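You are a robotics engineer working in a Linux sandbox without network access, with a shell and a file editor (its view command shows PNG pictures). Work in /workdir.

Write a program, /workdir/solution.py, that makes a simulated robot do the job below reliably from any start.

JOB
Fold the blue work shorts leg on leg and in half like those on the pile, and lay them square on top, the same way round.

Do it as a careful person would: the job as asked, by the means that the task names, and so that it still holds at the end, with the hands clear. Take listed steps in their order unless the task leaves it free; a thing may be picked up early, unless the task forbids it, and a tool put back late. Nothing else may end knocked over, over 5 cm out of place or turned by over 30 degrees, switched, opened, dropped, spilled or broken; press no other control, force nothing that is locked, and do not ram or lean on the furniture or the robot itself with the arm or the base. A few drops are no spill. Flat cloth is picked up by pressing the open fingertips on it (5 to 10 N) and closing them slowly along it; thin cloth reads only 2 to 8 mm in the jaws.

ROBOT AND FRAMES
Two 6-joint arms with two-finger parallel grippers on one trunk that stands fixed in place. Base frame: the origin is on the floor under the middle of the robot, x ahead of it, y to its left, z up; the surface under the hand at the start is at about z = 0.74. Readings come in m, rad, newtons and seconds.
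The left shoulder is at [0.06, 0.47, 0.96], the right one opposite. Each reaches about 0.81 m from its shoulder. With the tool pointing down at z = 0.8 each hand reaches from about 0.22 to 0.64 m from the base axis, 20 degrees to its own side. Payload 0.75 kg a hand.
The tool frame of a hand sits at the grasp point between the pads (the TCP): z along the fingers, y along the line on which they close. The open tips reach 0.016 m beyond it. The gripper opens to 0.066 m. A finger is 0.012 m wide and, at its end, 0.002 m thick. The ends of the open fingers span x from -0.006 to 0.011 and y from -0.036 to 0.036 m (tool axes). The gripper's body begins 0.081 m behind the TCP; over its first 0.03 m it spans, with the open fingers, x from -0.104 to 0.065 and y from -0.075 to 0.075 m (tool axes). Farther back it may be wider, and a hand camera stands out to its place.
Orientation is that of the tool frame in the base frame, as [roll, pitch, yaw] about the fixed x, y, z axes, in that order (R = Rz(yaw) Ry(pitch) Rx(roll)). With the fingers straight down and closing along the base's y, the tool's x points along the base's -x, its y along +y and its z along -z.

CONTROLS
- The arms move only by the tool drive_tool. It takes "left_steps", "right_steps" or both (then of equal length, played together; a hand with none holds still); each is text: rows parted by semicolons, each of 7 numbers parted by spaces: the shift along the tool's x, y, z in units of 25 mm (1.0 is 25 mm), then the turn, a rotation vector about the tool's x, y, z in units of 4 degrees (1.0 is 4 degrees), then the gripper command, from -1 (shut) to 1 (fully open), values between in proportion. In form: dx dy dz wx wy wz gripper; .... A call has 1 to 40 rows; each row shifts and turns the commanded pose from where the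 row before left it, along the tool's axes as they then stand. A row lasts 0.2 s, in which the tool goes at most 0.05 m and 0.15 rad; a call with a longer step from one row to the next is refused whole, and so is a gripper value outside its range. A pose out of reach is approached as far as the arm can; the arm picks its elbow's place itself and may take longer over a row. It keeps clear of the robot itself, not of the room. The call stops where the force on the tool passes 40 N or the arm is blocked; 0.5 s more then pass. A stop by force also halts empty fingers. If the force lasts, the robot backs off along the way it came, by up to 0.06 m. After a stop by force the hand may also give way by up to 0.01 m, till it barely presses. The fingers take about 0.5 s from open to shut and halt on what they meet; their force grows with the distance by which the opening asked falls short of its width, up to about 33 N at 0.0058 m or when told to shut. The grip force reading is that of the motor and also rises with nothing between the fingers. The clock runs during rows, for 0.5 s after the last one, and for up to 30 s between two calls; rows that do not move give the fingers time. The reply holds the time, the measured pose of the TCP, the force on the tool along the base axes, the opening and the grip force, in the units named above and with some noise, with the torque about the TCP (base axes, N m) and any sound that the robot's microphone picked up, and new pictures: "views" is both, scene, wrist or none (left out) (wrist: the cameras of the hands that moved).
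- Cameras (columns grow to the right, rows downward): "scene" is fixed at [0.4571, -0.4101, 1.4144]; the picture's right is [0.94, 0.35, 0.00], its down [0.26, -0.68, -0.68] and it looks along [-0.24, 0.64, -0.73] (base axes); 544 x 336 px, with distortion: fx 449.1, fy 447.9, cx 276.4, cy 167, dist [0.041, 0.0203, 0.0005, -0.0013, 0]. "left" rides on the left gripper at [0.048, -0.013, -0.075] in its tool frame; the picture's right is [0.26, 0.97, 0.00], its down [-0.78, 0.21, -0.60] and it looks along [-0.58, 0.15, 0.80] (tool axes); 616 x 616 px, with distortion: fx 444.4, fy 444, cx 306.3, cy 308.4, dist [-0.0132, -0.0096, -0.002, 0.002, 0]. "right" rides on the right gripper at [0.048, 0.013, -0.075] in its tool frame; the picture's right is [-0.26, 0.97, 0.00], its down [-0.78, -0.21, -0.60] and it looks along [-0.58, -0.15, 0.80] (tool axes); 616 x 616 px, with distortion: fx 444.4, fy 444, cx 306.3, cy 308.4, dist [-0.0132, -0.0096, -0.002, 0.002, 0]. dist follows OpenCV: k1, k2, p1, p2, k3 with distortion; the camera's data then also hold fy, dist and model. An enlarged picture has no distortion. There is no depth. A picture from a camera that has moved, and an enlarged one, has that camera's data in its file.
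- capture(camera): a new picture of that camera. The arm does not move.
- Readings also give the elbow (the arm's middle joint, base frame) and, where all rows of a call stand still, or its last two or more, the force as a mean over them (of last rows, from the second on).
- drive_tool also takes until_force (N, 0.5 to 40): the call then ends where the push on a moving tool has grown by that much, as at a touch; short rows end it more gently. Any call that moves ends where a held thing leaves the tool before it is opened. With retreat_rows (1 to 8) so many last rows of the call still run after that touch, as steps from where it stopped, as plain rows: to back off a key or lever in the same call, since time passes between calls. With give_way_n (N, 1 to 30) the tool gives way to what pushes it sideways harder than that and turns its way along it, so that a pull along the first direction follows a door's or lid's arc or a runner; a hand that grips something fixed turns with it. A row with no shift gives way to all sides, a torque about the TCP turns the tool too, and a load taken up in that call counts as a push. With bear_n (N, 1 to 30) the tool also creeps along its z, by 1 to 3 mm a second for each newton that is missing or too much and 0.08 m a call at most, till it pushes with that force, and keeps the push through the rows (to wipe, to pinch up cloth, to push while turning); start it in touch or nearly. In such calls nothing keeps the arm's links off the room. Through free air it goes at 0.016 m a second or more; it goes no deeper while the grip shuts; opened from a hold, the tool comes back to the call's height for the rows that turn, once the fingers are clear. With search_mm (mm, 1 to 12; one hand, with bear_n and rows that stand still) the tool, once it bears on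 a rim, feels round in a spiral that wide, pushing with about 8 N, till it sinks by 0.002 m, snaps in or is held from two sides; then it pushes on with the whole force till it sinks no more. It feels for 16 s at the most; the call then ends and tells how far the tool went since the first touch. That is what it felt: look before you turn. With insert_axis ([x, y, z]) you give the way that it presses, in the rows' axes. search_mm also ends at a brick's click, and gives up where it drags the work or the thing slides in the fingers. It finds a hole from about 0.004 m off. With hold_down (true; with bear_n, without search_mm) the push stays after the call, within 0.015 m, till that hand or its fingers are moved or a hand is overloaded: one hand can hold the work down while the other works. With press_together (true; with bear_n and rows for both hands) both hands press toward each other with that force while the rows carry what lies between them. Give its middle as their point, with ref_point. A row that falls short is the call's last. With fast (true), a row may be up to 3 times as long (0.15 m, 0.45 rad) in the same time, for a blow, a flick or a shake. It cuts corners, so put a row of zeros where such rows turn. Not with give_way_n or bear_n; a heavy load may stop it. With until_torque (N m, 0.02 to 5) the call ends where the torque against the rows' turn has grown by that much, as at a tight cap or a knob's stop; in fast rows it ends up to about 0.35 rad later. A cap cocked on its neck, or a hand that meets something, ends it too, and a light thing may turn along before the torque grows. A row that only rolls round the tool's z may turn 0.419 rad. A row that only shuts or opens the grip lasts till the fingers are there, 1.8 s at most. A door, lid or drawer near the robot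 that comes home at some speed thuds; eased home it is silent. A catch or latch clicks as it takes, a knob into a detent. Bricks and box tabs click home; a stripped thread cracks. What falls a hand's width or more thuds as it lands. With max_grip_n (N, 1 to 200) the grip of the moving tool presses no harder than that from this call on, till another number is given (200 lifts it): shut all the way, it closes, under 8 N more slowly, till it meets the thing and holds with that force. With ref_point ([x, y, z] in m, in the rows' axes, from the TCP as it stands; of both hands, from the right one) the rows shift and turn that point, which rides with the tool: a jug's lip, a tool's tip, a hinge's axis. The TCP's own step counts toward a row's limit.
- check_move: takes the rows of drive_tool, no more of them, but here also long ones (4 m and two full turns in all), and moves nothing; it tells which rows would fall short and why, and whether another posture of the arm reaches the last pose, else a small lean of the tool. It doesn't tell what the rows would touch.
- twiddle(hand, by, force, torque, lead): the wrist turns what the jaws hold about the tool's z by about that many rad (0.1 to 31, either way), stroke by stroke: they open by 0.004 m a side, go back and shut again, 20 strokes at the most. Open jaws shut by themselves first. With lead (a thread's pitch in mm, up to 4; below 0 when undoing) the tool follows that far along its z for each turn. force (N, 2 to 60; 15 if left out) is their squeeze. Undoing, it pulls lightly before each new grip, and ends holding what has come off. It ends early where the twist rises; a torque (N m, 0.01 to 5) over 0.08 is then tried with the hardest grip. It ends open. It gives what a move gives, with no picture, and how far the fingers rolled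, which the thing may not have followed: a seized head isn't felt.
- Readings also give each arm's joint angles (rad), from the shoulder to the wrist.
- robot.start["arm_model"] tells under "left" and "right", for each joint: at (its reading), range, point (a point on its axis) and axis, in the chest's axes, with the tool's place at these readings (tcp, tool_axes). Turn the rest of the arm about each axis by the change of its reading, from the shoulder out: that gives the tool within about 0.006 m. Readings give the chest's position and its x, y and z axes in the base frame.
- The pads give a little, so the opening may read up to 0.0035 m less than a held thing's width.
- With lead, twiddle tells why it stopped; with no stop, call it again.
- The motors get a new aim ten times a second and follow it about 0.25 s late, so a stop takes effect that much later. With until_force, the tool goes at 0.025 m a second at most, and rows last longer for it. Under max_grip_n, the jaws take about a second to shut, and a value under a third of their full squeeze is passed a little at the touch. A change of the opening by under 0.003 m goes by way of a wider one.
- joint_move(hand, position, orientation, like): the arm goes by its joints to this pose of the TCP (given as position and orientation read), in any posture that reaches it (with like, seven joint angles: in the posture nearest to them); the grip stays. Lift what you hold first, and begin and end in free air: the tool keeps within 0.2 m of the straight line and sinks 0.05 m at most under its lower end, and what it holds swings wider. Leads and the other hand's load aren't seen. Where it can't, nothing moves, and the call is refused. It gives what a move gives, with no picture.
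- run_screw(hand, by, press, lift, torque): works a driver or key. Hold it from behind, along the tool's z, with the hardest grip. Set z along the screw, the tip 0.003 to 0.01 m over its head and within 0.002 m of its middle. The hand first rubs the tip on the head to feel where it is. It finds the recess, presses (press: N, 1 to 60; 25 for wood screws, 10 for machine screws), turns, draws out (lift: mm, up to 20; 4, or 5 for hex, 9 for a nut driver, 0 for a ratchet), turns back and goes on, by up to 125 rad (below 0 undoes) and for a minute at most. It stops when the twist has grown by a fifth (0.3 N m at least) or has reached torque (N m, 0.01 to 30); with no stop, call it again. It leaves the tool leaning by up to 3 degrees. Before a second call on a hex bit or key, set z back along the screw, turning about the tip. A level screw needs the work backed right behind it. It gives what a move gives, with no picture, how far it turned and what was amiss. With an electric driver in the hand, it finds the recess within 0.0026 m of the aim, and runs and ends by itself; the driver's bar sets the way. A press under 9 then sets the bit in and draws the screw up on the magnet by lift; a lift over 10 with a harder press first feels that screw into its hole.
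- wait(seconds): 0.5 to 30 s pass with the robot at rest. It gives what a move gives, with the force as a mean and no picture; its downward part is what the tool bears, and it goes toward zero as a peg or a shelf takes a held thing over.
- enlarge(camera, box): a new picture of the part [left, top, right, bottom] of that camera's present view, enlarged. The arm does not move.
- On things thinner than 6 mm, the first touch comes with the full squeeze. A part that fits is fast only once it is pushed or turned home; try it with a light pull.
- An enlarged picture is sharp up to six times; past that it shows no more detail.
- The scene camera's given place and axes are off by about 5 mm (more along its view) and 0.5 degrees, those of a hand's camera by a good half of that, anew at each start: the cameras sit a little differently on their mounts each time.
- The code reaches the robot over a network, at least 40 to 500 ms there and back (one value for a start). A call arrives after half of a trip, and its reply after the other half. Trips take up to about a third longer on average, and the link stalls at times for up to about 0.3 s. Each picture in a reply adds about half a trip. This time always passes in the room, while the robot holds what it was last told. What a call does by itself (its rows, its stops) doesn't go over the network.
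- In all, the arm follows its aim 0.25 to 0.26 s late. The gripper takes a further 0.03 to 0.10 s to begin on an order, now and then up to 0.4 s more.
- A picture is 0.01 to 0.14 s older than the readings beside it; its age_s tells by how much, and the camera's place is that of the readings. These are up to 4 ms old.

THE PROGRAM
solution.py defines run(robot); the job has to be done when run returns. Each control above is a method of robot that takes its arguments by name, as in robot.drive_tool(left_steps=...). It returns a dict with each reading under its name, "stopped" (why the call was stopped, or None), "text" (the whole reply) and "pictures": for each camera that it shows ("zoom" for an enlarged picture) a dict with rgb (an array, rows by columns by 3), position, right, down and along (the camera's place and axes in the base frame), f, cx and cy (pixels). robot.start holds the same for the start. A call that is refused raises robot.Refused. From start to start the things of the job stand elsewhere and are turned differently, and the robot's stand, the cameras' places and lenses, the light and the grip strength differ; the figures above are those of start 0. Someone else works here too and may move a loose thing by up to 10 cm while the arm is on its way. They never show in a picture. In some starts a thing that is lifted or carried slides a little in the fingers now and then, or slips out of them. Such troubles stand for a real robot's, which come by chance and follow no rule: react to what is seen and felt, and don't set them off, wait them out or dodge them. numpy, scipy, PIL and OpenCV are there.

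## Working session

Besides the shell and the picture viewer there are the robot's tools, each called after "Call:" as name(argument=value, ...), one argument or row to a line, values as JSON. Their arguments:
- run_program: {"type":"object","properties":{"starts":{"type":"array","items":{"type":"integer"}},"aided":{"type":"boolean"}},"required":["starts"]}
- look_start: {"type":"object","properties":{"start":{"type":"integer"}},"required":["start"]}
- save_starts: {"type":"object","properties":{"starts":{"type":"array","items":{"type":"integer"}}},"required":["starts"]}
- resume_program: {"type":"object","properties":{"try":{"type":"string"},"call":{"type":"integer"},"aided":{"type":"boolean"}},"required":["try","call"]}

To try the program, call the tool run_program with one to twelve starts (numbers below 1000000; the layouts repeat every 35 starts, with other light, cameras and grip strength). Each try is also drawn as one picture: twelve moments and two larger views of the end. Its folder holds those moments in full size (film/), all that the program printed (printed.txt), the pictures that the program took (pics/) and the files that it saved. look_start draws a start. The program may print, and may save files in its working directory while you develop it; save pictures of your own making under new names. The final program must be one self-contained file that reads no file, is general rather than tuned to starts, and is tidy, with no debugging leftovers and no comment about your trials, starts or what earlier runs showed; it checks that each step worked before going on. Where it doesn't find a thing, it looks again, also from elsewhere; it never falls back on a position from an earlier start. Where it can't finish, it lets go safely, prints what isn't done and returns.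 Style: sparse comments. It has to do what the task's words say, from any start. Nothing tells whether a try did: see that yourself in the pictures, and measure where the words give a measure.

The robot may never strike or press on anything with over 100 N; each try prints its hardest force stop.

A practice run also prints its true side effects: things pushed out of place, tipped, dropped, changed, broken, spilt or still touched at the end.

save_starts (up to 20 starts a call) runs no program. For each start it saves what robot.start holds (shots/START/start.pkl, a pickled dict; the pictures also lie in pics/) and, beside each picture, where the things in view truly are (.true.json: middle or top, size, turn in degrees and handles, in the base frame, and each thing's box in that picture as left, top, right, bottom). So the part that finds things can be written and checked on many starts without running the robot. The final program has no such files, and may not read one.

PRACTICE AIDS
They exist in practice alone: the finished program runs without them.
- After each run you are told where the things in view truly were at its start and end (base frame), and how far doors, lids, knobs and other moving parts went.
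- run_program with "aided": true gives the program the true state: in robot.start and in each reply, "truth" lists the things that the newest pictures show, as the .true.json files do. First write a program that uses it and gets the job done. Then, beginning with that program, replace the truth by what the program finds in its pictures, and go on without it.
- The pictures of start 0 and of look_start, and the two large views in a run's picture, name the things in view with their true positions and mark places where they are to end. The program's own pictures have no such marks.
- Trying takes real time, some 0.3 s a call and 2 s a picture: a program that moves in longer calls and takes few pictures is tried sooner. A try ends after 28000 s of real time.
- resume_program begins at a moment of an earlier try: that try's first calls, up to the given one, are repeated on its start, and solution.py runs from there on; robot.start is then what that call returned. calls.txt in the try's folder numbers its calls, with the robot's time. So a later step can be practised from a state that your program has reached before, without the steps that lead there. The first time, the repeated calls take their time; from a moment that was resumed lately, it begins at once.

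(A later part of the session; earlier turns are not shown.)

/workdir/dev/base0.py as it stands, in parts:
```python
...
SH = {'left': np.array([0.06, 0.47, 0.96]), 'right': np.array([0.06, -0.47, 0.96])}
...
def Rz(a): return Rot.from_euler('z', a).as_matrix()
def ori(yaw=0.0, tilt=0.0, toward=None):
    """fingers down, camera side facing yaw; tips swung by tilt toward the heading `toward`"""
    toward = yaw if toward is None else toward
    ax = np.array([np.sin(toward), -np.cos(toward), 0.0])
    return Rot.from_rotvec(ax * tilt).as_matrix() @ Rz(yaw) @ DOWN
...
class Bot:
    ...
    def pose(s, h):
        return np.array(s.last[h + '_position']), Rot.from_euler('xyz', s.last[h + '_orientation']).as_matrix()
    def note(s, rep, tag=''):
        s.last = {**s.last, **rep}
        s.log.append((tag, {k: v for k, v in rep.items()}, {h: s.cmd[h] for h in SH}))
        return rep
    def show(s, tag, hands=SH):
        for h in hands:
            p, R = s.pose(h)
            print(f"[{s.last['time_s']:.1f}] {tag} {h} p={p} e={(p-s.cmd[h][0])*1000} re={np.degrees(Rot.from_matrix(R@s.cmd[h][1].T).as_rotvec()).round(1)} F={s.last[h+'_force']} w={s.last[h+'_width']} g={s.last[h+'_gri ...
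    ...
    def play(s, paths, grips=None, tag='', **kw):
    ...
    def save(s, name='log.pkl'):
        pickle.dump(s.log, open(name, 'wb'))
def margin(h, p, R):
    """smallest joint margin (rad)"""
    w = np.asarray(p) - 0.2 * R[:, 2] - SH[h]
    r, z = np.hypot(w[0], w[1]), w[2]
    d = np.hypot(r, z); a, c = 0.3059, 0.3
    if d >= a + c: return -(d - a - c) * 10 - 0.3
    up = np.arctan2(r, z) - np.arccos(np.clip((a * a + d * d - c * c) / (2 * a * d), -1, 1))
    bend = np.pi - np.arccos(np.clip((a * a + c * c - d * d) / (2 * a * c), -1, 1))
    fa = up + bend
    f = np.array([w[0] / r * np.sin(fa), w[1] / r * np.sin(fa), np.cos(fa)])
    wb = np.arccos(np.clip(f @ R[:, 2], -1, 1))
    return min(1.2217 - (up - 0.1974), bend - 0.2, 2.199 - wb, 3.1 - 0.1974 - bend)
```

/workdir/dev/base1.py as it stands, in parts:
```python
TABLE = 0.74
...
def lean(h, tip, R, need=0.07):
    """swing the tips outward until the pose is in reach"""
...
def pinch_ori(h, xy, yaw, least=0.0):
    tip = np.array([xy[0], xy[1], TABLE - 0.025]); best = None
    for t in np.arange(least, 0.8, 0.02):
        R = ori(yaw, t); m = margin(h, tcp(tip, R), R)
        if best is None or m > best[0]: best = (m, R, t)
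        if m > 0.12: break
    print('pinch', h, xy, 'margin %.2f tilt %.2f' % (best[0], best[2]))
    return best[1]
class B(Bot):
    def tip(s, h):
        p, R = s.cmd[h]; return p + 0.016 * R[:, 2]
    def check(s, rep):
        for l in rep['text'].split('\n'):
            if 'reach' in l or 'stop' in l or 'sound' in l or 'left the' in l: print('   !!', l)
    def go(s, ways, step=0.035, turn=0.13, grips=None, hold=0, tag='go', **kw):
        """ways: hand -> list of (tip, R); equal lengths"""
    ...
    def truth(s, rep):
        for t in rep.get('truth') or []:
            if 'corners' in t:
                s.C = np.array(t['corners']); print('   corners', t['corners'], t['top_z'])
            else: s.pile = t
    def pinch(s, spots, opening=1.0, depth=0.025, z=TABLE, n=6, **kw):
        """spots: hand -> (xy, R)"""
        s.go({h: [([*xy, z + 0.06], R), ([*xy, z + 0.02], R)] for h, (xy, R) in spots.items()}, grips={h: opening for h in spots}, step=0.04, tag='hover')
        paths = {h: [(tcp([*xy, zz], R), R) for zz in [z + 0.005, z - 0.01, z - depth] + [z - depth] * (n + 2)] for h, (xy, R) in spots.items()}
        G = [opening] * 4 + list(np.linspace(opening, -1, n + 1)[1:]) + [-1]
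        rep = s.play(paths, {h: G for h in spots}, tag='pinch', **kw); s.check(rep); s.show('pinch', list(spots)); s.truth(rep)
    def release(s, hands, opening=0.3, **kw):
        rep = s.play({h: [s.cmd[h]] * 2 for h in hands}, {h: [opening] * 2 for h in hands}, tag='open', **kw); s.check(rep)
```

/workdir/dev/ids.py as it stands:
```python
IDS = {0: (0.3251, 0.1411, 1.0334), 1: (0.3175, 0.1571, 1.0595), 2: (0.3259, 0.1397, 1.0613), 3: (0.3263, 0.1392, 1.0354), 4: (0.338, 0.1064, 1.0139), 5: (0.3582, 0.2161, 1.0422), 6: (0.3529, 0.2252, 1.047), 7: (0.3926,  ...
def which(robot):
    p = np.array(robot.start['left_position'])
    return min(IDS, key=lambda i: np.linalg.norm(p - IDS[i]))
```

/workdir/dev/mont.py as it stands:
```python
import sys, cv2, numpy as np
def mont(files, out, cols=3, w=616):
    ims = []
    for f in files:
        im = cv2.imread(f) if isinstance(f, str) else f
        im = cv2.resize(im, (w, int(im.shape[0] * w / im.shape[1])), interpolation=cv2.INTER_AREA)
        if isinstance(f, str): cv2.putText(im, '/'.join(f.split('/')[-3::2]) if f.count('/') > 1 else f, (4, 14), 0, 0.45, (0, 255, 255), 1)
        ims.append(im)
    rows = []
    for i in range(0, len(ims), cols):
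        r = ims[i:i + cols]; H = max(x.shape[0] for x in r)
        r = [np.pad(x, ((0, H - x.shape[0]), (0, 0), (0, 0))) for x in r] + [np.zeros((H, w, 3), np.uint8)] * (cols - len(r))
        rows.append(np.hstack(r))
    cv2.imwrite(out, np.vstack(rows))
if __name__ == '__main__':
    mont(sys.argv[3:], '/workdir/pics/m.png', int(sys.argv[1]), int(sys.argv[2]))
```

View /workdir/pics/m.png

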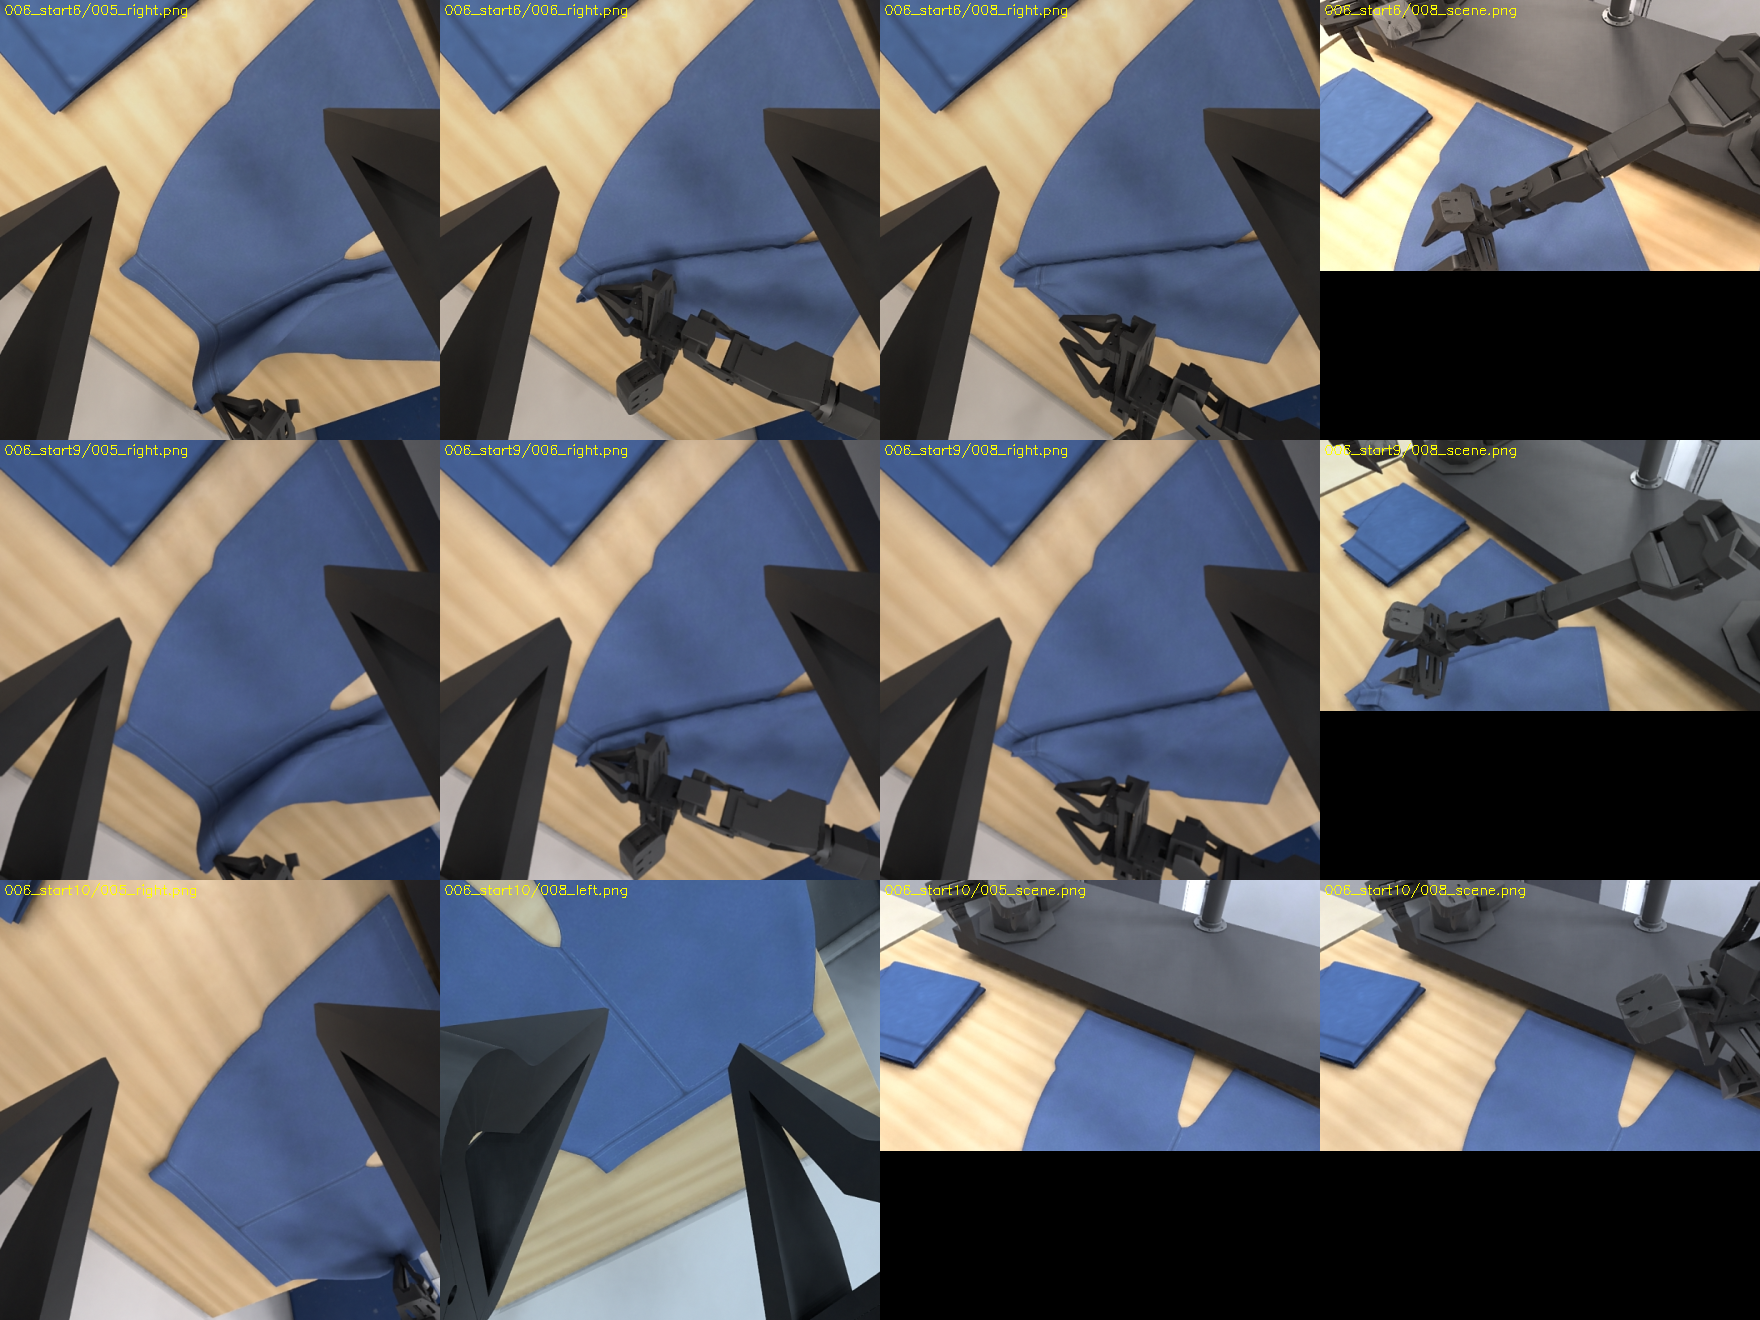

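```bash
cd /workdir/dev && python3 - <<'EOF'
s=open('base0.py').read()
s=s.replace("    return min(1.2217","    dn = np.array([w[0] / r * np.cos(fa), w[1] / r * np.cos(fa), -np.sin(fa)])\n    return min(dn @ R[:, 2] - 0.1, 1.2217")
open('base0.py','w').write(s)
s=open('base1.py').read()
a=s.index("    def pinch(s"); b=s.index("    def release")
s=s[:a]+'''    def pinch(s, spots, opening=1.0, force=6, z=TABLE, n=6, shut=True, **kw):
        """spots: hand -> (xy, R)"""
        s.go({h: [([*xy, z + 0.05], R), ([*xy, z + 0.012], R), ([*xy, z + 0.002], R)] for h, (xy, R) in spots.items()}, grips={h: opening for h in spots}, step=0.04, tag='hover')
        G = [opening] * 4 + (list(np.linspace(opening, -1, n + 1)[1:]) + [-1] if shut else [])
        rep = s.play({h: [s.cmd[h]] * len(G) for h in spots}, {h: G for h in spots}, tag='pinch', bear_n=force, **kw); s.check(rep); s.show('pinch', list(spots)); s.truth(rep)
        s.go({h: [(s.tip(h) + [0, 0, 0.045], R)] for h, (xy, R) in spots.items()}, step=0.025, tag='up') if shut else None
        for h in spots if shut else []:
            p, R = s.cmd[h]; m = s.pose(h)[0]
            d = (m[2] + 0.008 - p[2]) / R[2, 2]
            s.cmd[h] = (p + d * R[:, 2], R); print('   crept', h, round(d, 4))
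'''+s[b:]
open('base1.py','w').write(s)
EOF
cat > e4.py <<'EOF'
def run(robot):
    b = B(robot); t0 = time.time(); me = which(robot); b.truth(robot.start); b.note(robot.start, 'start')
    try: exp(b, me)
    finally:
        print('real', time.time() - t0); b.save()
def look(b):
    b.go({'left': [([0.40, 0.22, 1.08], ori(-0.7, -0.2))], 'right': [([0.40, -0.22, 1.08], ori(0.7, -0.2))]}, grips={'left': 1, 'right': 1}, step=0.048, views='both', tag='look')
def up(b, hands, dz=0.08):
    b.go({h: [(b.tip(h) + [0, 0, dz] - 0.02 * b.cmd[h][1][:, 2], b.cmd[h][1])] for h in hands}, tag='away')
def exp(b, me):
    xc, yc = (b.C[0][0] + b.C[1][0]) / 2, (b.C[0][1] + b.C[3][1]) / 2
    watch = ([0.36, -0.25, 1.05], ori(1.2, -0.15))
    both = dict(views='both')
    if me in (9, 6):
        def waist(xy=None):
            xy = (xc + 0.215, yc + 0.17) if xy is None else xy; R = pinch_ori('left', xy, -0.15)
            b.go({'left': [([*xy, 0.9], R)]})
            b.pinch({'left': (xy, R)}, opening=0.3)
            end = np.array([xc + 0.185, yc - 0.135, 0.775]); Re = lean('left', end, ori(-0.7, 0.6), 0.02)
            b.go({'left': [([xc + 0.19, yc, 0.88], ori(-0.5, 0.8)), (end, Re)]}, **both)
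            b.release(['left']); up(b, ['left'])
        def hem(xy, R):
            b.go({'left': [([*xy, 0.92], R)]})
            b.pinch({'left': (xy, R)}, opening=0.3)
            end = np.array([xc - 0.20, yc - 0.285, 0.775]); Re = lean('left', end, ori(-1.2, 0.2), 0.05)
            b.go({'left': [([xy[0] + 0.01, xy[1] - 0.04, 0.85], ori(-0.2, -0.1)), ([0.28, yc + 0.02, 0.98], ori(-0.6, 0.1))]}, **both)
            b.go({'left': [(end, Re)]}, **both)
            b.release(['left']); up(b, ['left'])
        b.go({'right': [watch]})
        if me == 9:
            waist(); look(b)
            c = max(b.C, key=lambda q: q[1]); b.go({'right': [watch]})
            hem((c[0] - 0.008, c[1] - 0.04), ori(0, 0))
        else:
            hem((xc - 0.205, yc + 0.28), ori(0, -0.3))
        look(b)
    if me == 20:
        L, Rr = (xc + 0.20, yc), (xc - 0.028, yc)
        RL, RR = pinch_ori('left', L, -0.15), pinch_ori('right', Rr, 0.3)
        b.go({'left': [([*L, 0.9], RL)], 'right': [([*Rr, 0.9], RR)]})
        b.pinch({'left': (L, RL), 'right': (Rr, RR)}, opening=0.5, **both)
        def at(y, z, dx=0, need=0.06):
            return {'left': [([L[0] + dx, y, z], lean('left', [L[0] + dx, y, z], RL, need))], 'right': [([Rr[0] + dx, y, z], lean('right', [Rr[0] + dx, y, z], RR, need))]}
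        b.go(at(yc, 0.9), step=0.025, **both)
        b.go(at(yc - 0.06, 1.08, -0.03), step=0.025, **both)
        b.go(at(yc, 0.95, -0.03), step=0.025, **both)
        b.go(at(yc + 0.09, 0.80, -0.03), step=0.025, **both)
        b.go(at(yc + 0.11, 0.76, -0.03), step=0.025)
        b.release(SH); up(b, SH); look(b)
    if me in (10, 3):
        sg = -1 if me == 10 else 1
        loc = {'left': np.array([-0.15, 0.22]), 'right': np.array([0.19, -0.15])} if sg < 0 else {'left': np.array([0.19, 0.15]), 'right': np.array([-0.15, -0.22])}
        def at(t, z):
            a = sg * t * np.pi / 2; c = np.array([xc, yc]) * (1 - t) + np.array([0.47, 0.0]) * t + np.array([0.05, 0]) * np.sin(np.pi * t); o = {}
            for h in SH:
                p = np.array([*(c + Rz(a)[:2, :2] @ loc[h]), z]); y0 = (0.6 if h == 'left' else 0.9) if sg < 0 else (-0.9 if h == 'left' else -0.6)
                o[h] = (p, lean(h, [p[0], p[1], 0.72], ori(y0 + a, 0), 0.1))
            return o
        g = at(0, 0.9); b.go({h: [g[h]] for h in SH})
        b.pinch({h: (g[h][0][:2], g[h][1]) for h in SH}, opening=0.3)
        for ts in ((0, 0.125, 0.25, 0.375, 0.5), (0.625, 0.75, 0.875, 1)):
            b.go({h: [at(t, 0.765)[h] for t in ts] for h in SH}, step=0.03, **both)
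        b.go({h: [at(1, 0.748)[h]] for h in SH})
        b.release(SH); up(b, SH); look(b)
EOF
cat base0.py base1.py ids.py e4.py > ../solution.py
```

```text
(no output)
```

Call:
run_program(
  starts=[6,9,20,10,3],
  aided=true,
)

```text
start 6: the program ran to its end; ended at 32 s after 10 calls; force stops 0; side effects: none; picture: runs/007_start6/film.png
truly, at the start (base frame, m): blue work shorts middle [0.418, 0.09, 0.743]
truly, at the end (base frame, m): blue work shorts middle [0.418, 0.089, 0.742]; folded work shorts middle [0.405, -0.454, 0.764], turned -93.0 degrees; folded work shorts middle [0.384, -0.45, 0.748], turned -96.0 degrees
   corners [[0.18, -0.227, 0.746], [0.659, -0.105, 0.75], [0.66, 0.288, 0.746], [0.18, 0.407, 0.746]] 0.757
[2.8] go right p=[ 0.3583 -0.2476  1.0564] e=[-2.5664  0.1715 -9.4203] re=[-0.3  1.2 -0.2] F=[0.2, 0.1, -4.0] w=0.0661 g=0.1 stop=None
   corners [[0.18, -0.227, 0.746], [0.659, -0.105, 0.75], [0.66, 0.288, 0.746], [0.18, 0.407, 0.746]] 0.757
[5.1] go left p=[0.2229 0.3662 0.9375] e=[ 3.6717 -3.8     2.2146] re=[ 0.   0.3 -0.1] F=[5.3, -2.7, 0.2] w=0.0663 g=0.0 stop=None
   corners [[0.18, -0.227, 0.746], [0.659, -0.105, 0.75], [0.66, 0.288, 0.746], [0.18, 0.407, 0.746]] 0.757
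[7.2] hover left p=[0.2247 0.3649 0.7627] e=[ 5.4717 -5.1     5.4146] re=[-0.8 -1.2 -0.1] F=[1.5, -0.5, 3.1] w=0.0431 g=0.0 stop=None
   corners [[0.18, -0.227, 0.746], [0.659, -0.105, 0.75], [0.66, 0.288, 0.746], [0.18, 0.408, 0.745]] 0.757
[16.0] pinch left p=[0.2229 0.3657 0.7588] e=[ 3.6717 -4.3     1.5146] re=[-0.9 -0.9  0.1] F=[0.1, 0.3, 10.5] w=0.0002 g=11.4 stop=None
   corners [[0.18, -0.228, 0.744], [0.659, -0.106, 0.749], [0.66, 0.289, 0.745], [0.183, 0.389, 0.748]] 0.756
[17.4] up left p=[0.2174 0.3681 0.7958] e=[-1.8283 -1.9    -6.4854] re=[-0.3  0.4 -0.1] F=[1.3, -1.3, -4.7] w=0.0002 g=11.1 stop=None
   corners [[0.18, -0.228, 0.744], [0.659, -0.106, 0.749], [0.66, 0.289, 0.745], [0.183, 0.404, 0.742]] 0.756
   crept left -0.0016
[20.4] go left p=[0.2784 0.1145 0.9931] e=[-0.2817  3.5981 -2.8201] re=[-0.1 -0.3  0.3] F=[-2.7, 6.0, -2.8] w=0.0002 g=11.7 stop=None
   corners [[0.18, -0.228, 0.744], [0.659, -0.106, 0.749], [0.66, 0.289, 0.745], [0.183, 0.404, 0.742]] 0.756
[23.9] go left p=[ 0.22   -0.1847  0.7861] e=[ 2.5001  3.8005 -3.3829] re=[ 0.8 -0.6  0.5] F=[-3.0, 13.7, 1.9] w=0.0002 g=11.2 stop=None
   corners [[0.18, -0.228, 0.744], [0.659, -0.106, 0.749], [0.66, 0.289, 0.745], [0.183, 0.404, 0.742]] 0.756
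[27.9] away left p=[ 0.2163 -0.1732  0.8531] e=[  1.3003   7.1761 -34.4866] re=[ 2.6 -0.1  0.4] F=[0.2, 1.1, -4.3] w=0.0426 g=0.1 stop=None
   corners [[0.18, -0.228, 0.744], [0.659, -0.106, 0.749], [0.66, 0.289, 0.745], [0.183, 0.404, 0.742]] 0.756
[31.0] look left p=[0.4009 0.2143 1.0847] e=[ -1.5312  -3.6522 -10.9811] re=[0.1 0.5 0.1] F=[-4.6, 2.9, -5.1] w=0.0658 g=0.1 stop=None
[31.0] look right p=[ 0.4001 -0.2194  1.0978] e=[-2.3312 -1.4478  2.1189] re=[ 0.7 -0.   0.6] F=[-8.1, -5.9, -5.5] w=0.0661 g=0.1 stop=None
   corners [[0.18, -0.228, 0.744], [0.659, -0.106, 0.749], [0.66, 0.289, 0.745], [0.183, 0.404, 0.742]] 0.756
real 163.1691358089447

start 9: the program ran to its end; ended at 43 s after 19 calls; force stops 1, the hardest at 40 N; side effects: none; picture: runs/007_start9/film.png
truly, at the start (base frame, m): blue work shorts middle [0.418, 0.09, 0.743]
truly, at the end (base frame, m): blue work shorts middle [0.436, 0.035, 0.746]; folded work shorts middle [0.324, -0.441, 0.748], turned -87.0 degrees; folded work shorts middle [0.343, -0.44, 0.764], turned -85.0 degrees
2]] 0.772
[28.8] hover left p=[0.3608 0.322  0.7779] e=[ 1.8 -1.  19.9] re=[-0.4 -0.9 -0.1] F=[1.5, -0.5, 3.1] w=0.0432 g=0.0 stop=None
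   corners [[0.188, -0.225, 0.743], [0.665, -0.095, 0.749], [0.367, 0.363, 0.744], [0.247, 0.231, 0.742]] 0.772
[32.8] pinch left p=[0.3614 0.3202 0.7579] e=[ 2.4 -2.8 -0.1] re=[-0.9 -1.1 -0. ] F=[-0.8, 0.9, 10.3] w=0.0 g=14.9 stop=None
   corners [[0.188, -0.225, 0.743], [0.665, -0.095, 0.749], [0.394, 0.333, 0.741], [0.247, 0.231, 0.742]] 0.772
[33.8] up left p=[0.3532 0.3242 0.7896] e=[ -5.8   1.2 -13.4] re=[ 0.1  0.9 -0.2] F=[0.4, -1.3, -3.4] w=0.0 g=15.0 stop=None
   corners [[0.188, -0.225, 0.743], [0.665, -0.095, 0.749], [0.392, 0.333, 0.741], [0.36, 0.359, 0.743]] 0.773
   crept left 0.0054
[36.4] go left p=[0.2761 0.1147 0.9921] e=[-2.5817  3.7981 -3.8201] re=[ 0.6 -0.2  0.1] F=[-2.0, 3.8, -1.5] w=0.0 g=15.8 stop=None
   corners [[0.188, -0.225, 0.743], [0.665, -0.095, 0.749], [0.392, 0.333, 0.741], [0.36, 0.359, 0.743]] 0.773
[39.2] go left p=[ 0.2199 -0.1845  0.7865] e=[ 2.4001  4.0005 -2.9829] re=[ 0.6 -0.7  0.2] F=[-2.5, 12.4, 1.3] w=0.0 g=15.5 stop=None
   corners [[0.188, -0.225, 0.743], [0.665, -0.095, 0.749], [0.392, 0.333, 0.741], [0.36, 0.359, 0.743]] 0.773
[42.5] away left p=[ 0.2251 -0.1616  0.8055] e=[ 10.1003  18.7761 -82.0866] re=[7.1 0.3 1.2] F=[9.5, -22.0, -10.6] w=0.0424 g=0.1 stop=None
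   corners [[0.188, -0.225, 0.743], [0.665, -0.095, 0.749], [0.392, 0.333, 0.741], [0.36, 0.359, 0.743]] 0.773
   !! stops so far: 1, the hardest at 40 N
   !! stopped in row 2 (left hand): the force on the tool passed its limit at 40 N (the readings are from after the stop) (hand on the robot's body); the commanded pose is now the measured one
[43.4] look left p=[ 0.2364 -0.1524  0.8145] e=[-166.0312 -370.3522 -281.1811] re=[-23.3 -17.8 -25.3] F=[-3.2, 12.1, 0.6] w=0.066 g=0.0 stop=stopped in row 2 (left hand): the force on the tool passed its limit at 40 N (the readings are from after the stop) (hand on the robot's body); the commanded pose is now the measured one
[43.4] look right p=[ 0.3621 -0.2464  1.064 ] e=[-40.3312 -28.4478 -31.6811] re=[ 2.7 -1.1 28.6] F=[1.6, 2.5, 3.8] w=0.0661 g=0.1 stop=stopped in row 2 (left hand): the force on the tool passed its limit at 40 N (the readings are from after the stop) (hand on the robot's body); the commanded pose is now the measured one
   corners [[0.188, -0.225, 0.743], [0.665, -0.095, 0.749], [0.392, 0.333, 0.741], [0.36, 0.359, 0.743]] 0.773
real 284.8812937736511

start 20: the program ran to its end; ended at 41 s after 12 calls; force stops 0; side effects: none; picture: runs/007_start20/film.png
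truly, at the start (base frame, m): blue work shorts middle [0.418, 0.09, 0.743]; folded work shorts middle [0.353, -0.455, 0.764], turned -92.0 degrees; folded work shorts middle [0.333, -0.454, 0.748], turned -95.0 degrees
truly, at the end (base frame, m): blue work shorts middle [0.389, 0.101, 0.76]; folded work shorts middle [0.353, -0.455, 0.764], turned -92.0 degrees
9, -1.2, 2.1] w=0.0077 g=10.3 stop=None
[31.9] go right p=[0.3388 0.1661 0.8235] e=[-10.5146  -7.0745  15.6944] re=[-0.3 -0.  -0.5] F=[-1.9, -9.3, 3.0] w=0.002 g=30.0 stop=None
   corners [[0.338, -0.097, 0.753], [0.611, 0.165, 0.806], [0.596, 0.211, 0.762], [0.237, 0.136, 0.743]] 0.827
UNREACHABLE left [np.float64(0.5894999999999999), np.float64(0.19999999999999998), 0.76] -0.09403743649287033
UNREACHABLE right [np.float64(0.36149999999999993), np.float64(0.19999999999999998), 0.76] -0.13713904489243367
   LOW MARGIN left [0.5784 0.1917 0.7914] -0.03801447042652091
   LOW MARGIN left [0.5784 0.2017 0.7714] -0.09403743649287022
   LOW MARGIN right [0.3491 0.1826 0.7869] -0.02650308952219982
   LOW MARGIN right [0.3489 0.1921 0.766 ] -0.13713904489243367
   !! right hand out of reach, approached as far as the arm can: row 2 (row 2: joint 2 at its end (1 is at the shoulder); short by 0.013 m and 0.035 rad)
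[34.0] go left p=[0.5688 0.2004 0.7935] e=[-9.5739 -1.2815 22.1254] re=[-0.5 -0.7  0.2] F=[1.2, -1.7, 2.3] w=0.0077 g=10.9 stop=None
[34.0] go right p=[0.3393 0.1837 0.794 ] e=[-9.5986 -8.4405 28.0474] re=[-2.   0.9 -0.2] F=[-1.2, -3.9, 3.1] w=0.002 g=29.6 stop=None
   corners [[0.314, -0.081, 0.762], [0.609, 0.188, 0.761], [0.593, 0.235, 0.753], [0.237, 0.143, 0.741]] 0.81
   LOW MARGIN left [0.5737 0.2024 0.8028] -0.04286816906352987
   LOW MARGIN right [0.3436 0.1889 0.7951] -0.04305181185596548
   LOW MARGIN right [0.3384 0.1856 0.8242] -0.03786614027019709
   LOW MARGIN right [0.3331 0.1823 0.8534] -0.022829589321904056
[37.0] away left p=[0.5539 0.2076 0.8657] e=[-10.5662   3.8165   0.1071] re=[0.7 0.8 0.1] F=[6.1, -3.2, -2.5] w=0.0434 g=0.1 stop=None
[37.0] away right p=[0.3245 0.1741 0.8539] e=[-8.6469 -8.2161  0.5066] re=[-3.7  1.  -0.1] F=[1.9, 10.2, -4.6] w=0.0427 g=0.0 stop=None
   corners [[0.338, -0.096, 0.754], [0.584, 0.141, 0.741], [0.59, 0.252, 0.763], [0.233, 0.143, 0.751]] 0.81
   !! right hand out of reach, approached as far as the arm can: row 12 (row 12: joint 5 at its end (1 is at the shoulder); short by 0.014 m and 0.052 rad)
[40.4] look left p=[0.3885 0.222  1.1116] e=[-13.9312   4.0478  15.9189] re=[-0.1 -0.4  0.4] F=[-8.0, 6.8, -5.6] w=0.066 g=0.0 stop=None
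[40.4] look right p=[ 0.392  -0.2035  1.1295] e=[-10.4312  14.4522  33.8189] re=[ 0.4 -1.1 -1. ] F=[-8.0, -6.7, -7.4] w=0.0658 g=0.0 stop=None
   corners [[0.338, -0.096, 0.754], [0.584, 0.141, 0.741], [0.59, 0.251, 0.753], [0.233, 0.143, 0.751]] 0.81
real 380.90964913368225

start 10: the program ran to its end; ended at 32 s after 10 calls; force stops 0; side effects: none; picture: runs/007_start10/film.png
truly, at the start (base frame, m): blue work shorts middle [0.418, -0.01, 0.743]
truly, at the end (base frame, m): blue work shorts middle [0.427, -0.015, 0.742]
78] re=[ 1.1 -0.8  0.3] F=[6.2, 4.5, 9.7] w=0.0 g=24.1 stop=None
   corners [[0.192, -0.327, 0.745], [0.671, -0.205, 0.749], [0.662, 0.187, 0.745], [0.192, 0.288, 0.749]] 0.756
[17.4] up left p=[0.268  0.2135 0.7899] e=[ -1.5   3.5 -13.1] re=[0.8 0.6 0. ] F=[-1.6, -0.3, -4.3] w=0.0002 g=26.2 stop=None
[17.4] up right p=[ 0.6015 -0.159   0.7683] e=[ -4.4175   3.0211 -34.1622] re=[-0.4  1.8  0.4] F=[11.5, 7.2, -3.1] w=0.0 g=24.4 stop=None
   corners [[0.192, -0.327, 0.745], [0.665, -0.209, 0.749], [0.666, 0.184, 0.745], [0.188, 0.292, 0.745]] 0.756
   crept left 0.0051
   crept right 0.0271
[20.8] go left p=[0.5408 0.2536 0.7802] e=[-3.4475 -3.0295 -0.8   ] re=[-0.5 -0.  -0.1] F=[-8.3, 3.5, 1.0] w=0.0002 g=25.6 stop=None
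[20.8] go right p=[ 0.5157 -0.2476  0.7792] e=[-7.3343 -2.1837 -1.8   ] re=[-0.3  2.   0.2] F=[8.3, 4.1, -2.9] w=0.0 g=24.4 stop=None
   corners [[0.192, -0.327, 0.745], [0.665, -0.209, 0.749], [0.666, 0.184, 0.745], [0.188, 0.292, 0.745]] 0.756
[24.3] go left p=[0.6812 0.1558 0.7811] e=[1.4333 0.6021 4.9527] re=[-0.1  0.1  0.3] F=[2.5, -2.0, 1.9] w=0.0002 g=26.2 stop=None
[24.3] go right p=[ 0.3163 -0.1938  0.7902] e=[-3.7 -3.8  9.2] re=[-0.7  1.   0. ] F=[5.2, 4.6, -2.9] w=0.0 g=24.3 stop=None
   corners [[0.192, -0.327, 0.745], [0.665, -0.209, 0.749], [0.666, 0.184, 0.745], [0.188, 0.292, 0.745]] 0.756
[25.7] go left p=[0.6777 0.1562 0.7558] e=[-2.0667  1.0021 -3.3473] re=[0.3 0.9 0.2] F=[-8.6, 5.4, 4.0] w=0.0002 g=25.2 stop=None
[25.7] go right p=[ 0.3192 -0.1893  0.7869] e=[-0.8  0.7 22.9] re=[ 0.7 -0.3  0.1] F=[0.7, 1.5, 1.6] w=0.0 g=25.0 stop=None
   corners [[0.192, -0.327, 0.745], [0.665, -0.209, 0.749], [0.666, 0.184, 0.745], [0.188, 0.292, 0.745]] 0.756
[28.8] away left p=[0.6659 0.1636 0.828 ] e=[ -1.0751   1.9048 -25.0814] re=[0.2 1.6 0.1] F=[10.6, -4.7, -3.4] w=0.0427 g=0.0 stop=None
[28.8] away right p=[ 0.3141 -0.1945  0.8686] e=[-5.9 -4.5  4.6] re=[-0.7  1.  -0. ] F=[-0.2, -0.3, -4.6] w=0.0425 g=0.0 stop=None
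   corners [[0.192, -0.327, 0.745], [0.666, -0.209, 0.749], [0.665, 0.184, 0.745], [0.188, 0.292, 0.745]] 0.756
[31.7] look left p=[0.4075 0.2162 1.0795] e=[  5.0688  -1.7522 -16.1811] re=[ 0.8  1.3 -0. ] F=[-0.9, 0.7, -3.8] w=0.0657 g=0.1 stop=None
[31.7] look right p=[ 0.397  -0.2185  1.1136] e=[-5.4312 -0.5478 17.9189] re=[ 0.7 -0.  -0.3] F=[-7.5, -4.9, -5.1] w=0.0655 g=0.0 stop=None
   corners [[0.192, -0.327, 0.745], [0.666, -0.209, 0.749], [0.665, 0.184, 0.745], [0.188, 0.292, 0.745]] 0.756
real 277.6982979774475

start 3: the program ran to its end; ended at 27 s after 10 calls; force stops 0; side effects: none; picture: runs/007_start3/film.png
truly, at the start (base frame, m): blue work shorts middle [0.418, -0.01, 0.743]
truly, at the end (base frame, m): blue work shorts middle [0.429, -0.003, 0.742]; folded work shorts middle [0.447, -0.527, 0.764], turned -103.0 degrees; folded work shorts middle [0.435, -0.514, 0.748], turned -106.0 degrees
85] e=[4.2 4.8 0.5] re=[ 0.8 -0.9  0.3] F=[-1.3, -1.0, 9.2] w=0.0 g=17.0 stop=None
   corners [[0.192, -0.306, 0.746], [0.665, -0.201, 0.749], [0.673, 0.193, 0.745], [0.193, 0.306, 0.744]] 0.757
[13.8] up left p=[0.6038 0.14   0.7678] e=[ -1.3852  -2.5912 -34.3878] re=[0.6 1.6 0. ] F=[11.8, -7.0, -3.4] w=0.0 g=16.5 stop=None
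[13.8] up right p=[ 0.2686 -0.2312  0.7914] e=[ -0.9  -1.2 -11.6] re=[-0.7  0.2  0.2] F=[1.3, 0.8, -3.4] w=0.0 g=16.9 stop=None
   corners [[0.189, -0.309, 0.743], [0.668, -0.198, 0.749], [0.67, 0.196, 0.745], [0.193, 0.306, 0.743]] 0.756
   crept left 0.0278
   crept right 0.0036
[17.0] go left p=[0.5149 0.2401 0.7801] e=[-8.1343  4.6837 -0.9   ] re=[ 0.4  1.7 -0. ] F=[8.7, -2.8, -2.3] w=0.0 g=16.8 stop=None
[17.0] go right p=[ 0.5426 -0.2635  0.7811] e=[-1.6475  3.1295  0.1   ] re=[ 0.4  0.1 -0.1] F=[-8.3, -2.8, 1.0] w=0.0 g=17.4 stop=None
   corners [[0.189, -0.309, 0.743], [0.668, -0.198, 0.749], [0.67, 0.196, 0.745], [0.193, 0.306, 0.743]] 0.756
[19.9] go left p=[0.3154 0.1934 0.7882] e=[-4.6  3.4  7.2] re=[0.7 0.7 0.3] F=[4.2, -4.1, -2.9] w=0.0 g=16.9 stop=None
[19.9] go right p=[ 0.6817 -0.1533  0.7818] e=[1.9333 1.8979 5.6527] re=[ 0.5  0.3 -0.4] F=[1.9, 1.3, 2.4] w=0.0 g=18.0 stop=None
   corners [[0.189, -0.309, 0.743], [0.668, -0.198, 0.749], [0.67, 0.196, 0.745], [0.193, 0.306, 0.743]] 0.756
[20.9] go left p=[0.3183 0.1899 0.7844] e=[-1.7 -0.1 20.4] re=[-0.7 -0.6  0.3] F=[0.8, 0.0, 2.4] w=0.0 g=16.5 stop=None
[20.9] go right p=[ 0.6792 -0.153   0.7609] e=[-0.5667  2.1979  1.7527] re=[0.4 0.3 0.2] F=[-3.5, -0.8, 2.3] w=0.0 g=17.0 stop=None
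   corners [[0.189, -0.309, 0.743], [0.668, -0.198, 0.749], [0.67, 0.196, 0.745], [0.193, 0.306, 0.743]] 0.756
[23.6] away left p=[0.312  0.1944 0.8676] e=[-8.   4.4  3.6] re=[ 1.   1.1 -0.1] F=[-0.7, 0.5, -2.8] w=0.0431 g=0.1 stop=None
[23.6] away right p=[ 0.6668 -0.1606  0.8308] e=[ -0.1751   1.0952 -22.2814] re=[-0.2  1.2  0.2] F=[9.0, 5.7, -2.8] w=0.0431 g=0.1 stop=None
   corners [[0.189, -0.309, 0.743], [0.667, -0.197, 0.749], [0.67, 0.196, 0.745], [0.193, 0.306, 0.743]] 0.756
[26.4] look left p=[0.395  0.221  1.1103] e=[-7.4312  3.0478 14.6189] re=[-0.5 -0.3  0.2] F=[-7.9, 6.0, -6.2] w=0.0658 g=0.1 stop=None
[26.4] look right p=[ 0.4071 -0.2183  1.0804] e=[  4.6688  -0.3478 -15.2811] re=[-0.6  0.8 -0. ] F=[-0.9, -0.5, -3.6] w=0.0659 g=0.2 stop=None
   corners [[0.189, -0.309, 0.743], [0.667, -0.197, 0.749], [0.67, 0.196, 0.745], [0.193, 0.306, 0.743]] 0.756
real 211.67819118499756
```

```bash
cd /workdir/runs; grep -h "pinch\|crept\| up " 007_start*/printed.txt | cut -c1-170; ls 007_start20/pics/*scene.png;  python3 ../dev/mont.py 4 440 007_start20/pics/00[3-9]_scene.png 007_start20/pics/01*_scene.png 007_start20/pics/013_{left,right}.png
```

```text
[16.2] pinch left p=[0.273  0.2062 0.759 ] e=[ 3.5 -3.8  1. ] re=[-0.8 -0.7  0. ] F=[0.0, 0.6, 8.0] w=0.0002 g=25.9 stop=None
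[16.2] pinch right p=[ 0.6119 -0.1531  0.7582] e=[5.9825 8.9211 0.7378] re=[ 1.1 -0.8  0.3] F=[6.2, 4.5, 9.7] w=0.0 g=24.1 stop=None
[17.4] up left p=[0.268  0.2135 0.7899] e=[ -1.5   3.5 -13.1] re=[0.8 0.6 0. ] F=[-1.6, -0.3, -4.3] w=0.0002 g=26.2 stop=None
[17.4] up right p=[ 0.6015 -0.159   0.7683] e=[ -4.4175   3.0211 -34.1622] re=[-0.4  1.8  0.4] F=[11.5, 7.2, -3.1] w=0.0 g=24.4 stop=None
   crept left 0.0051
   crept right 0.0271
pinch left (np.float64(0.6194999999999999), np.float64(0.08999999999999998)) margin 0.11 tilt 0.78
pinch right (np.float64(0.39149999999999996), np.float64(0.08999999999999998)) margin 0.09 tilt 0.76
[19.0] pinch left p=[0.6209 0.0834 0.7589] e=[12.5261 -8.2815  5.5254] re=[-0.5 -1.  -0.4] F=[-9.5, 6.0, 9.6] w=0.0074 g=11.3 stop=None
[19.0] pinch right p=[0.3982 0.0952 0.7628] e=[17.2304  8.4574  9.2026] re=[ 1.2 -1.4 -0.1] F=[-2.5, -6.9, 10.5] w=0.002 g=30.4 stop=None
[20.9] up left p=[0.615  0.0908 0.7658] e=[  6.6261  -0.8815 -32.5746] re=[ 1.   1.3 -0.4] F=[7.3, -8.0, -4.8] w=0.0078 g=10.3 stop=None
[20.9] up right p=[0.3933 0.0863 0.7664] e=[ 12.3304  -0.4426 -32.1974] re=[-1.4  0.3 -0.3] F=[5.1, 9.2, -3.8] w=0.002 g=29.6 stop=None
   crept left 0.0346
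   crept right 0.0334
[12.8] pinch left p=[0.61   0.1342 0.7571] e=[ 4.8148 -8.3912 -0.0878] re=[-0.8 -0.4  0. ] F=[-5.8, 2.5, 9.0] w=0.0 g=16.4 stop=None
[12.8] pinch right p=[ 0.2737 -0.2252  0.7585] e=[4.2 4.8 0.5] re=[ 0.8 -0.9  0.3] F=[-1.3, -1.0, 9.2] w=0.0 g=17.0 stop=None
[13.8] up left p=[0.6038 0.14   0.7678] e=[ -1.3852  -2.5912 -34.3878] re=[0.6 1.6 0. ] F=[11.8, -7.0, -3.4] w=0.0 g=16.5 stop=None
[13.8] up right p=[ 0.2686 -0.2312  0.7914] e=[ -0.9  -1.2 -11.6] re=[-0.7  0.2  0.2] F=[1.3, 0.8, -3.4] w=0.0 g=16.9 stop=None
   crept left 0.0278
   crept right 0.0036
[16.0] pinch left p=[0.2229 0.3657 0.7588] e=[ 3.6717 -4.3     1.5146] re=[-0.9 -0.9  0.1] F=[0.1, 0.3, 10.5] w=0.0002 g=11.4 stop=None
[17.4] up left p=[0.2174 0.3681 0.7958] e=[-1.8283 -1.9    -6.4854] re=[-0.3  0.4 -0.1] F=[1.3, -1.3, -4.7] w=0.0002 g=11.1 stop=None
   crept left -0.0016
pinch left (np.float64(0.6345), np.float64(0.26)) margin 0.13 tilt 0.20
[14.7] pinch left p=[0.638  0.2562 0.7602] e=[ 6.643  -4.275   2.5189] re=[-0.5 -0.9 -0.2] F=[-9.5, 3.6, 8.7] w=0.0081 g=11.0 stop=None
[15.7] up left p=[0.6293 0.2591 0.7712] e=[ -2.057   -1.375  -31.4811] re=[ 0.3  1.6 -0.2] F=[11.3, -5.5, -2.9] w=0.0075 g=9.2 stop=None
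   crept left 0.024
[32.8] pinch left p=[0.3614 0.3202 0.7579] e=[ 2.4 -2.8 -0.1] re=[-0.9 -1.1 -0. ] F=[-0.8, 0.9, 10.3] w=0.0 g=14.9 stop=None
[33.8] up left p=[0.3532 0.3242 0.7896] e=[ -5.8   1.2 -13.4] re=[ 0.1  0.9 -0.2] F=[0.4, -1.3, -3.4] w=0.0 g=15.0 stop=None
   crept left 0.0054
007_start20/pics/000_scene.png
007_start20/pics/004_scene.png
007_start20/pics/006_scene.png
007_start20/pics/007_scene.png
007_start20/pics/008_scene.png
007_start20/pics/009_scene.png
007_start20/pics/014_scene.png[ WARN:0@0.063] global loadsave.cpp:275 findDecoder imread_('007_start20/pics/013_left.png'): can't open/read file: check file path/integrity
Traceback (most recent call last):
  File "/workdir/runs/../dev/mont.py", line 16, in <module>
    mont(sys.argv[3:], '/workdir/pics/m.png', int(sys.argv[1]), int(sys.argv[2]))
    ~~~~^^^^^^^^^^^^^^^^^^^^^^^^^^^^^^^^^^^^^^^^^^^^^^^^^^^^^^^^^^^^^^^^^^^^^^^^^
  File "/workdir/runs/../dev/mont.py", line 6, in mont
    im = cv2.resize(im, (w, int(im.shape[0] * w / im.shape[1])), interpolation=cv2.INTER_AREA)
                                ^^^^^^^^
AttributeError: 'NoneType' object has no attribute 'shape'
```

View /workdir/pics/m.png

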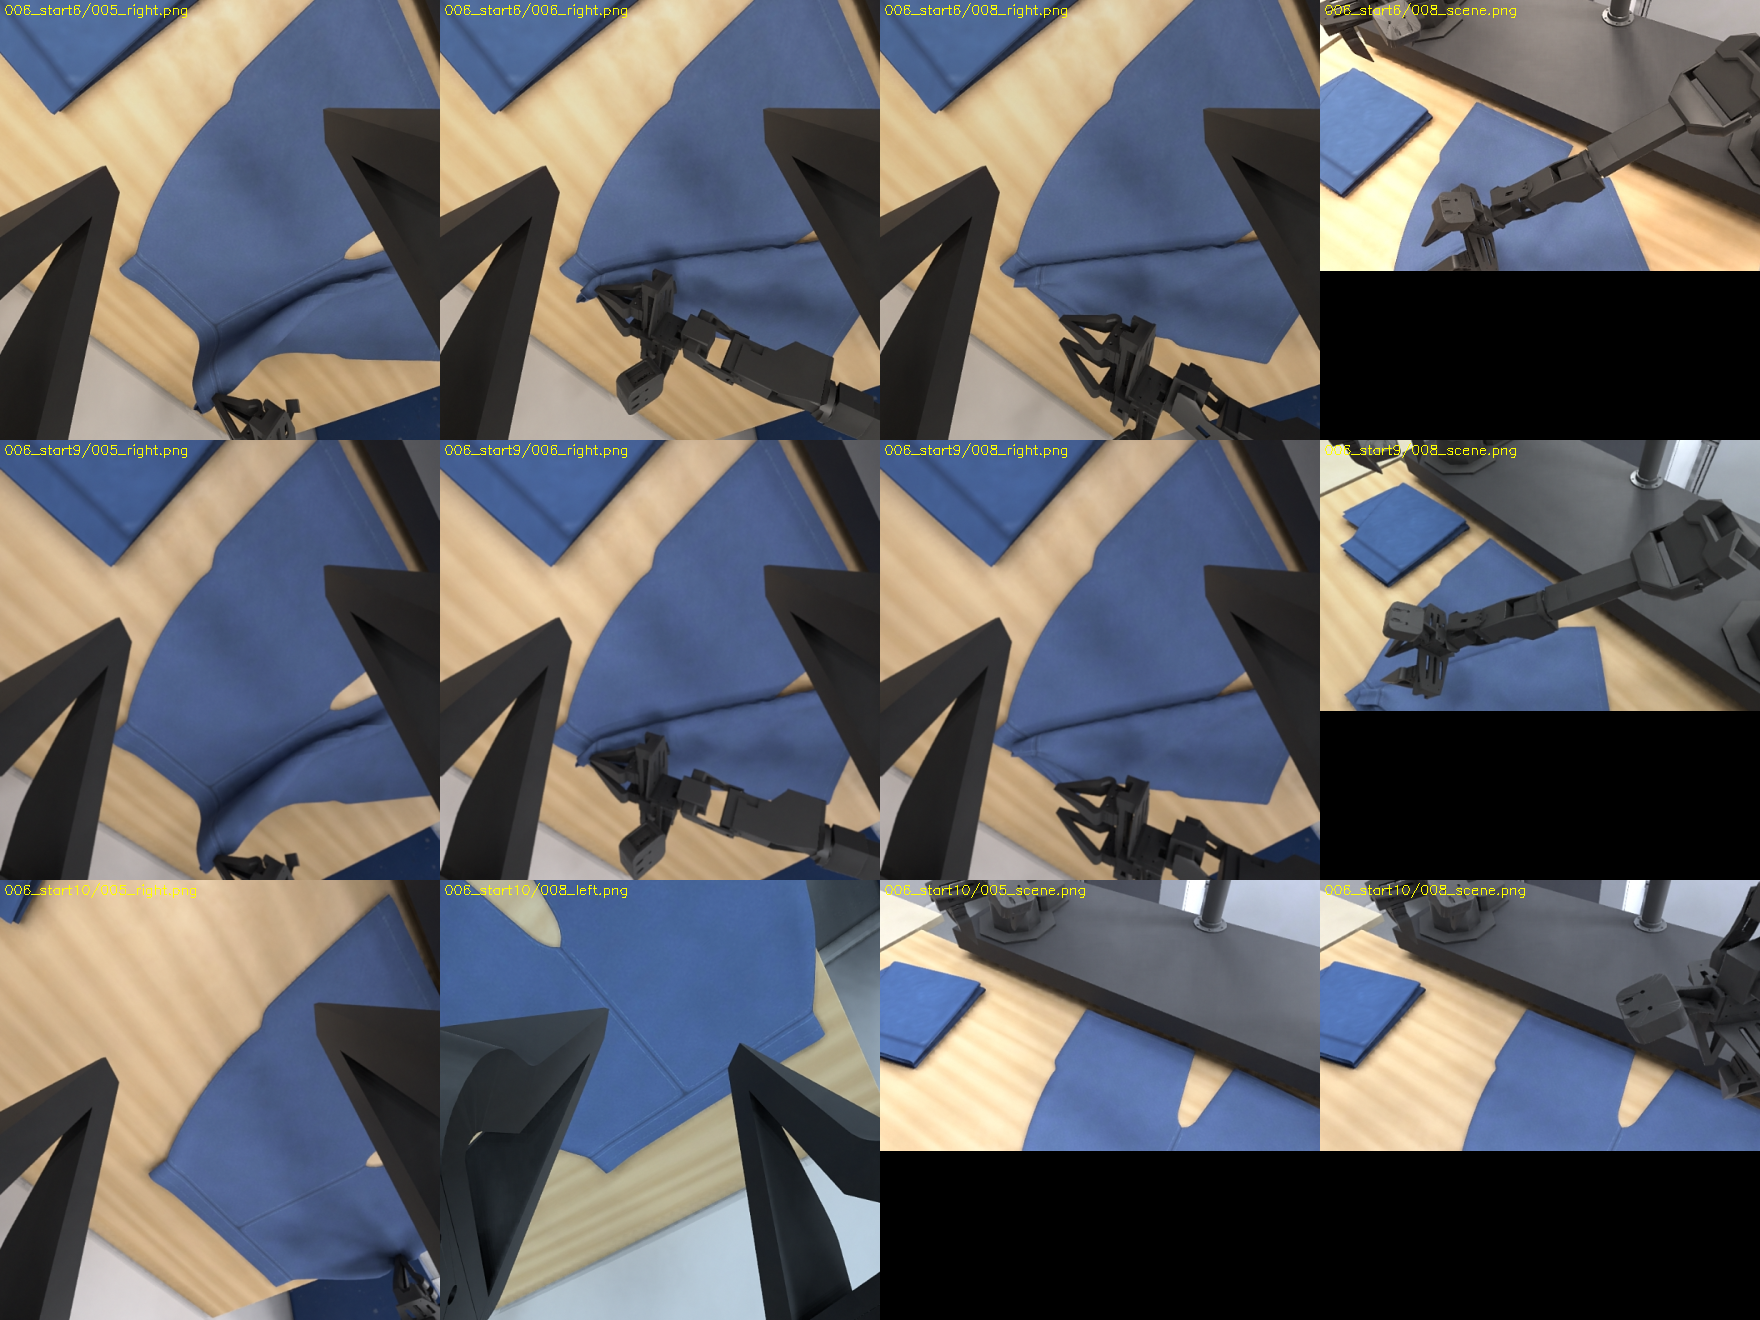

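```bash
cd /workdir/runs; sed -i "s|mont(sys.argv\[3:\]|import os; mont([f for f in sys.argv[3:] if os.path.exists(f)]|" ../dev/mont.py; python3 ../dev/mont.py 4 400 007_start20/pics/00[3-9]_scene.png 007_start20/pics/01*_scene.png 007_start20/pics/014_{left,right}.png
```

```text
(no output)
```

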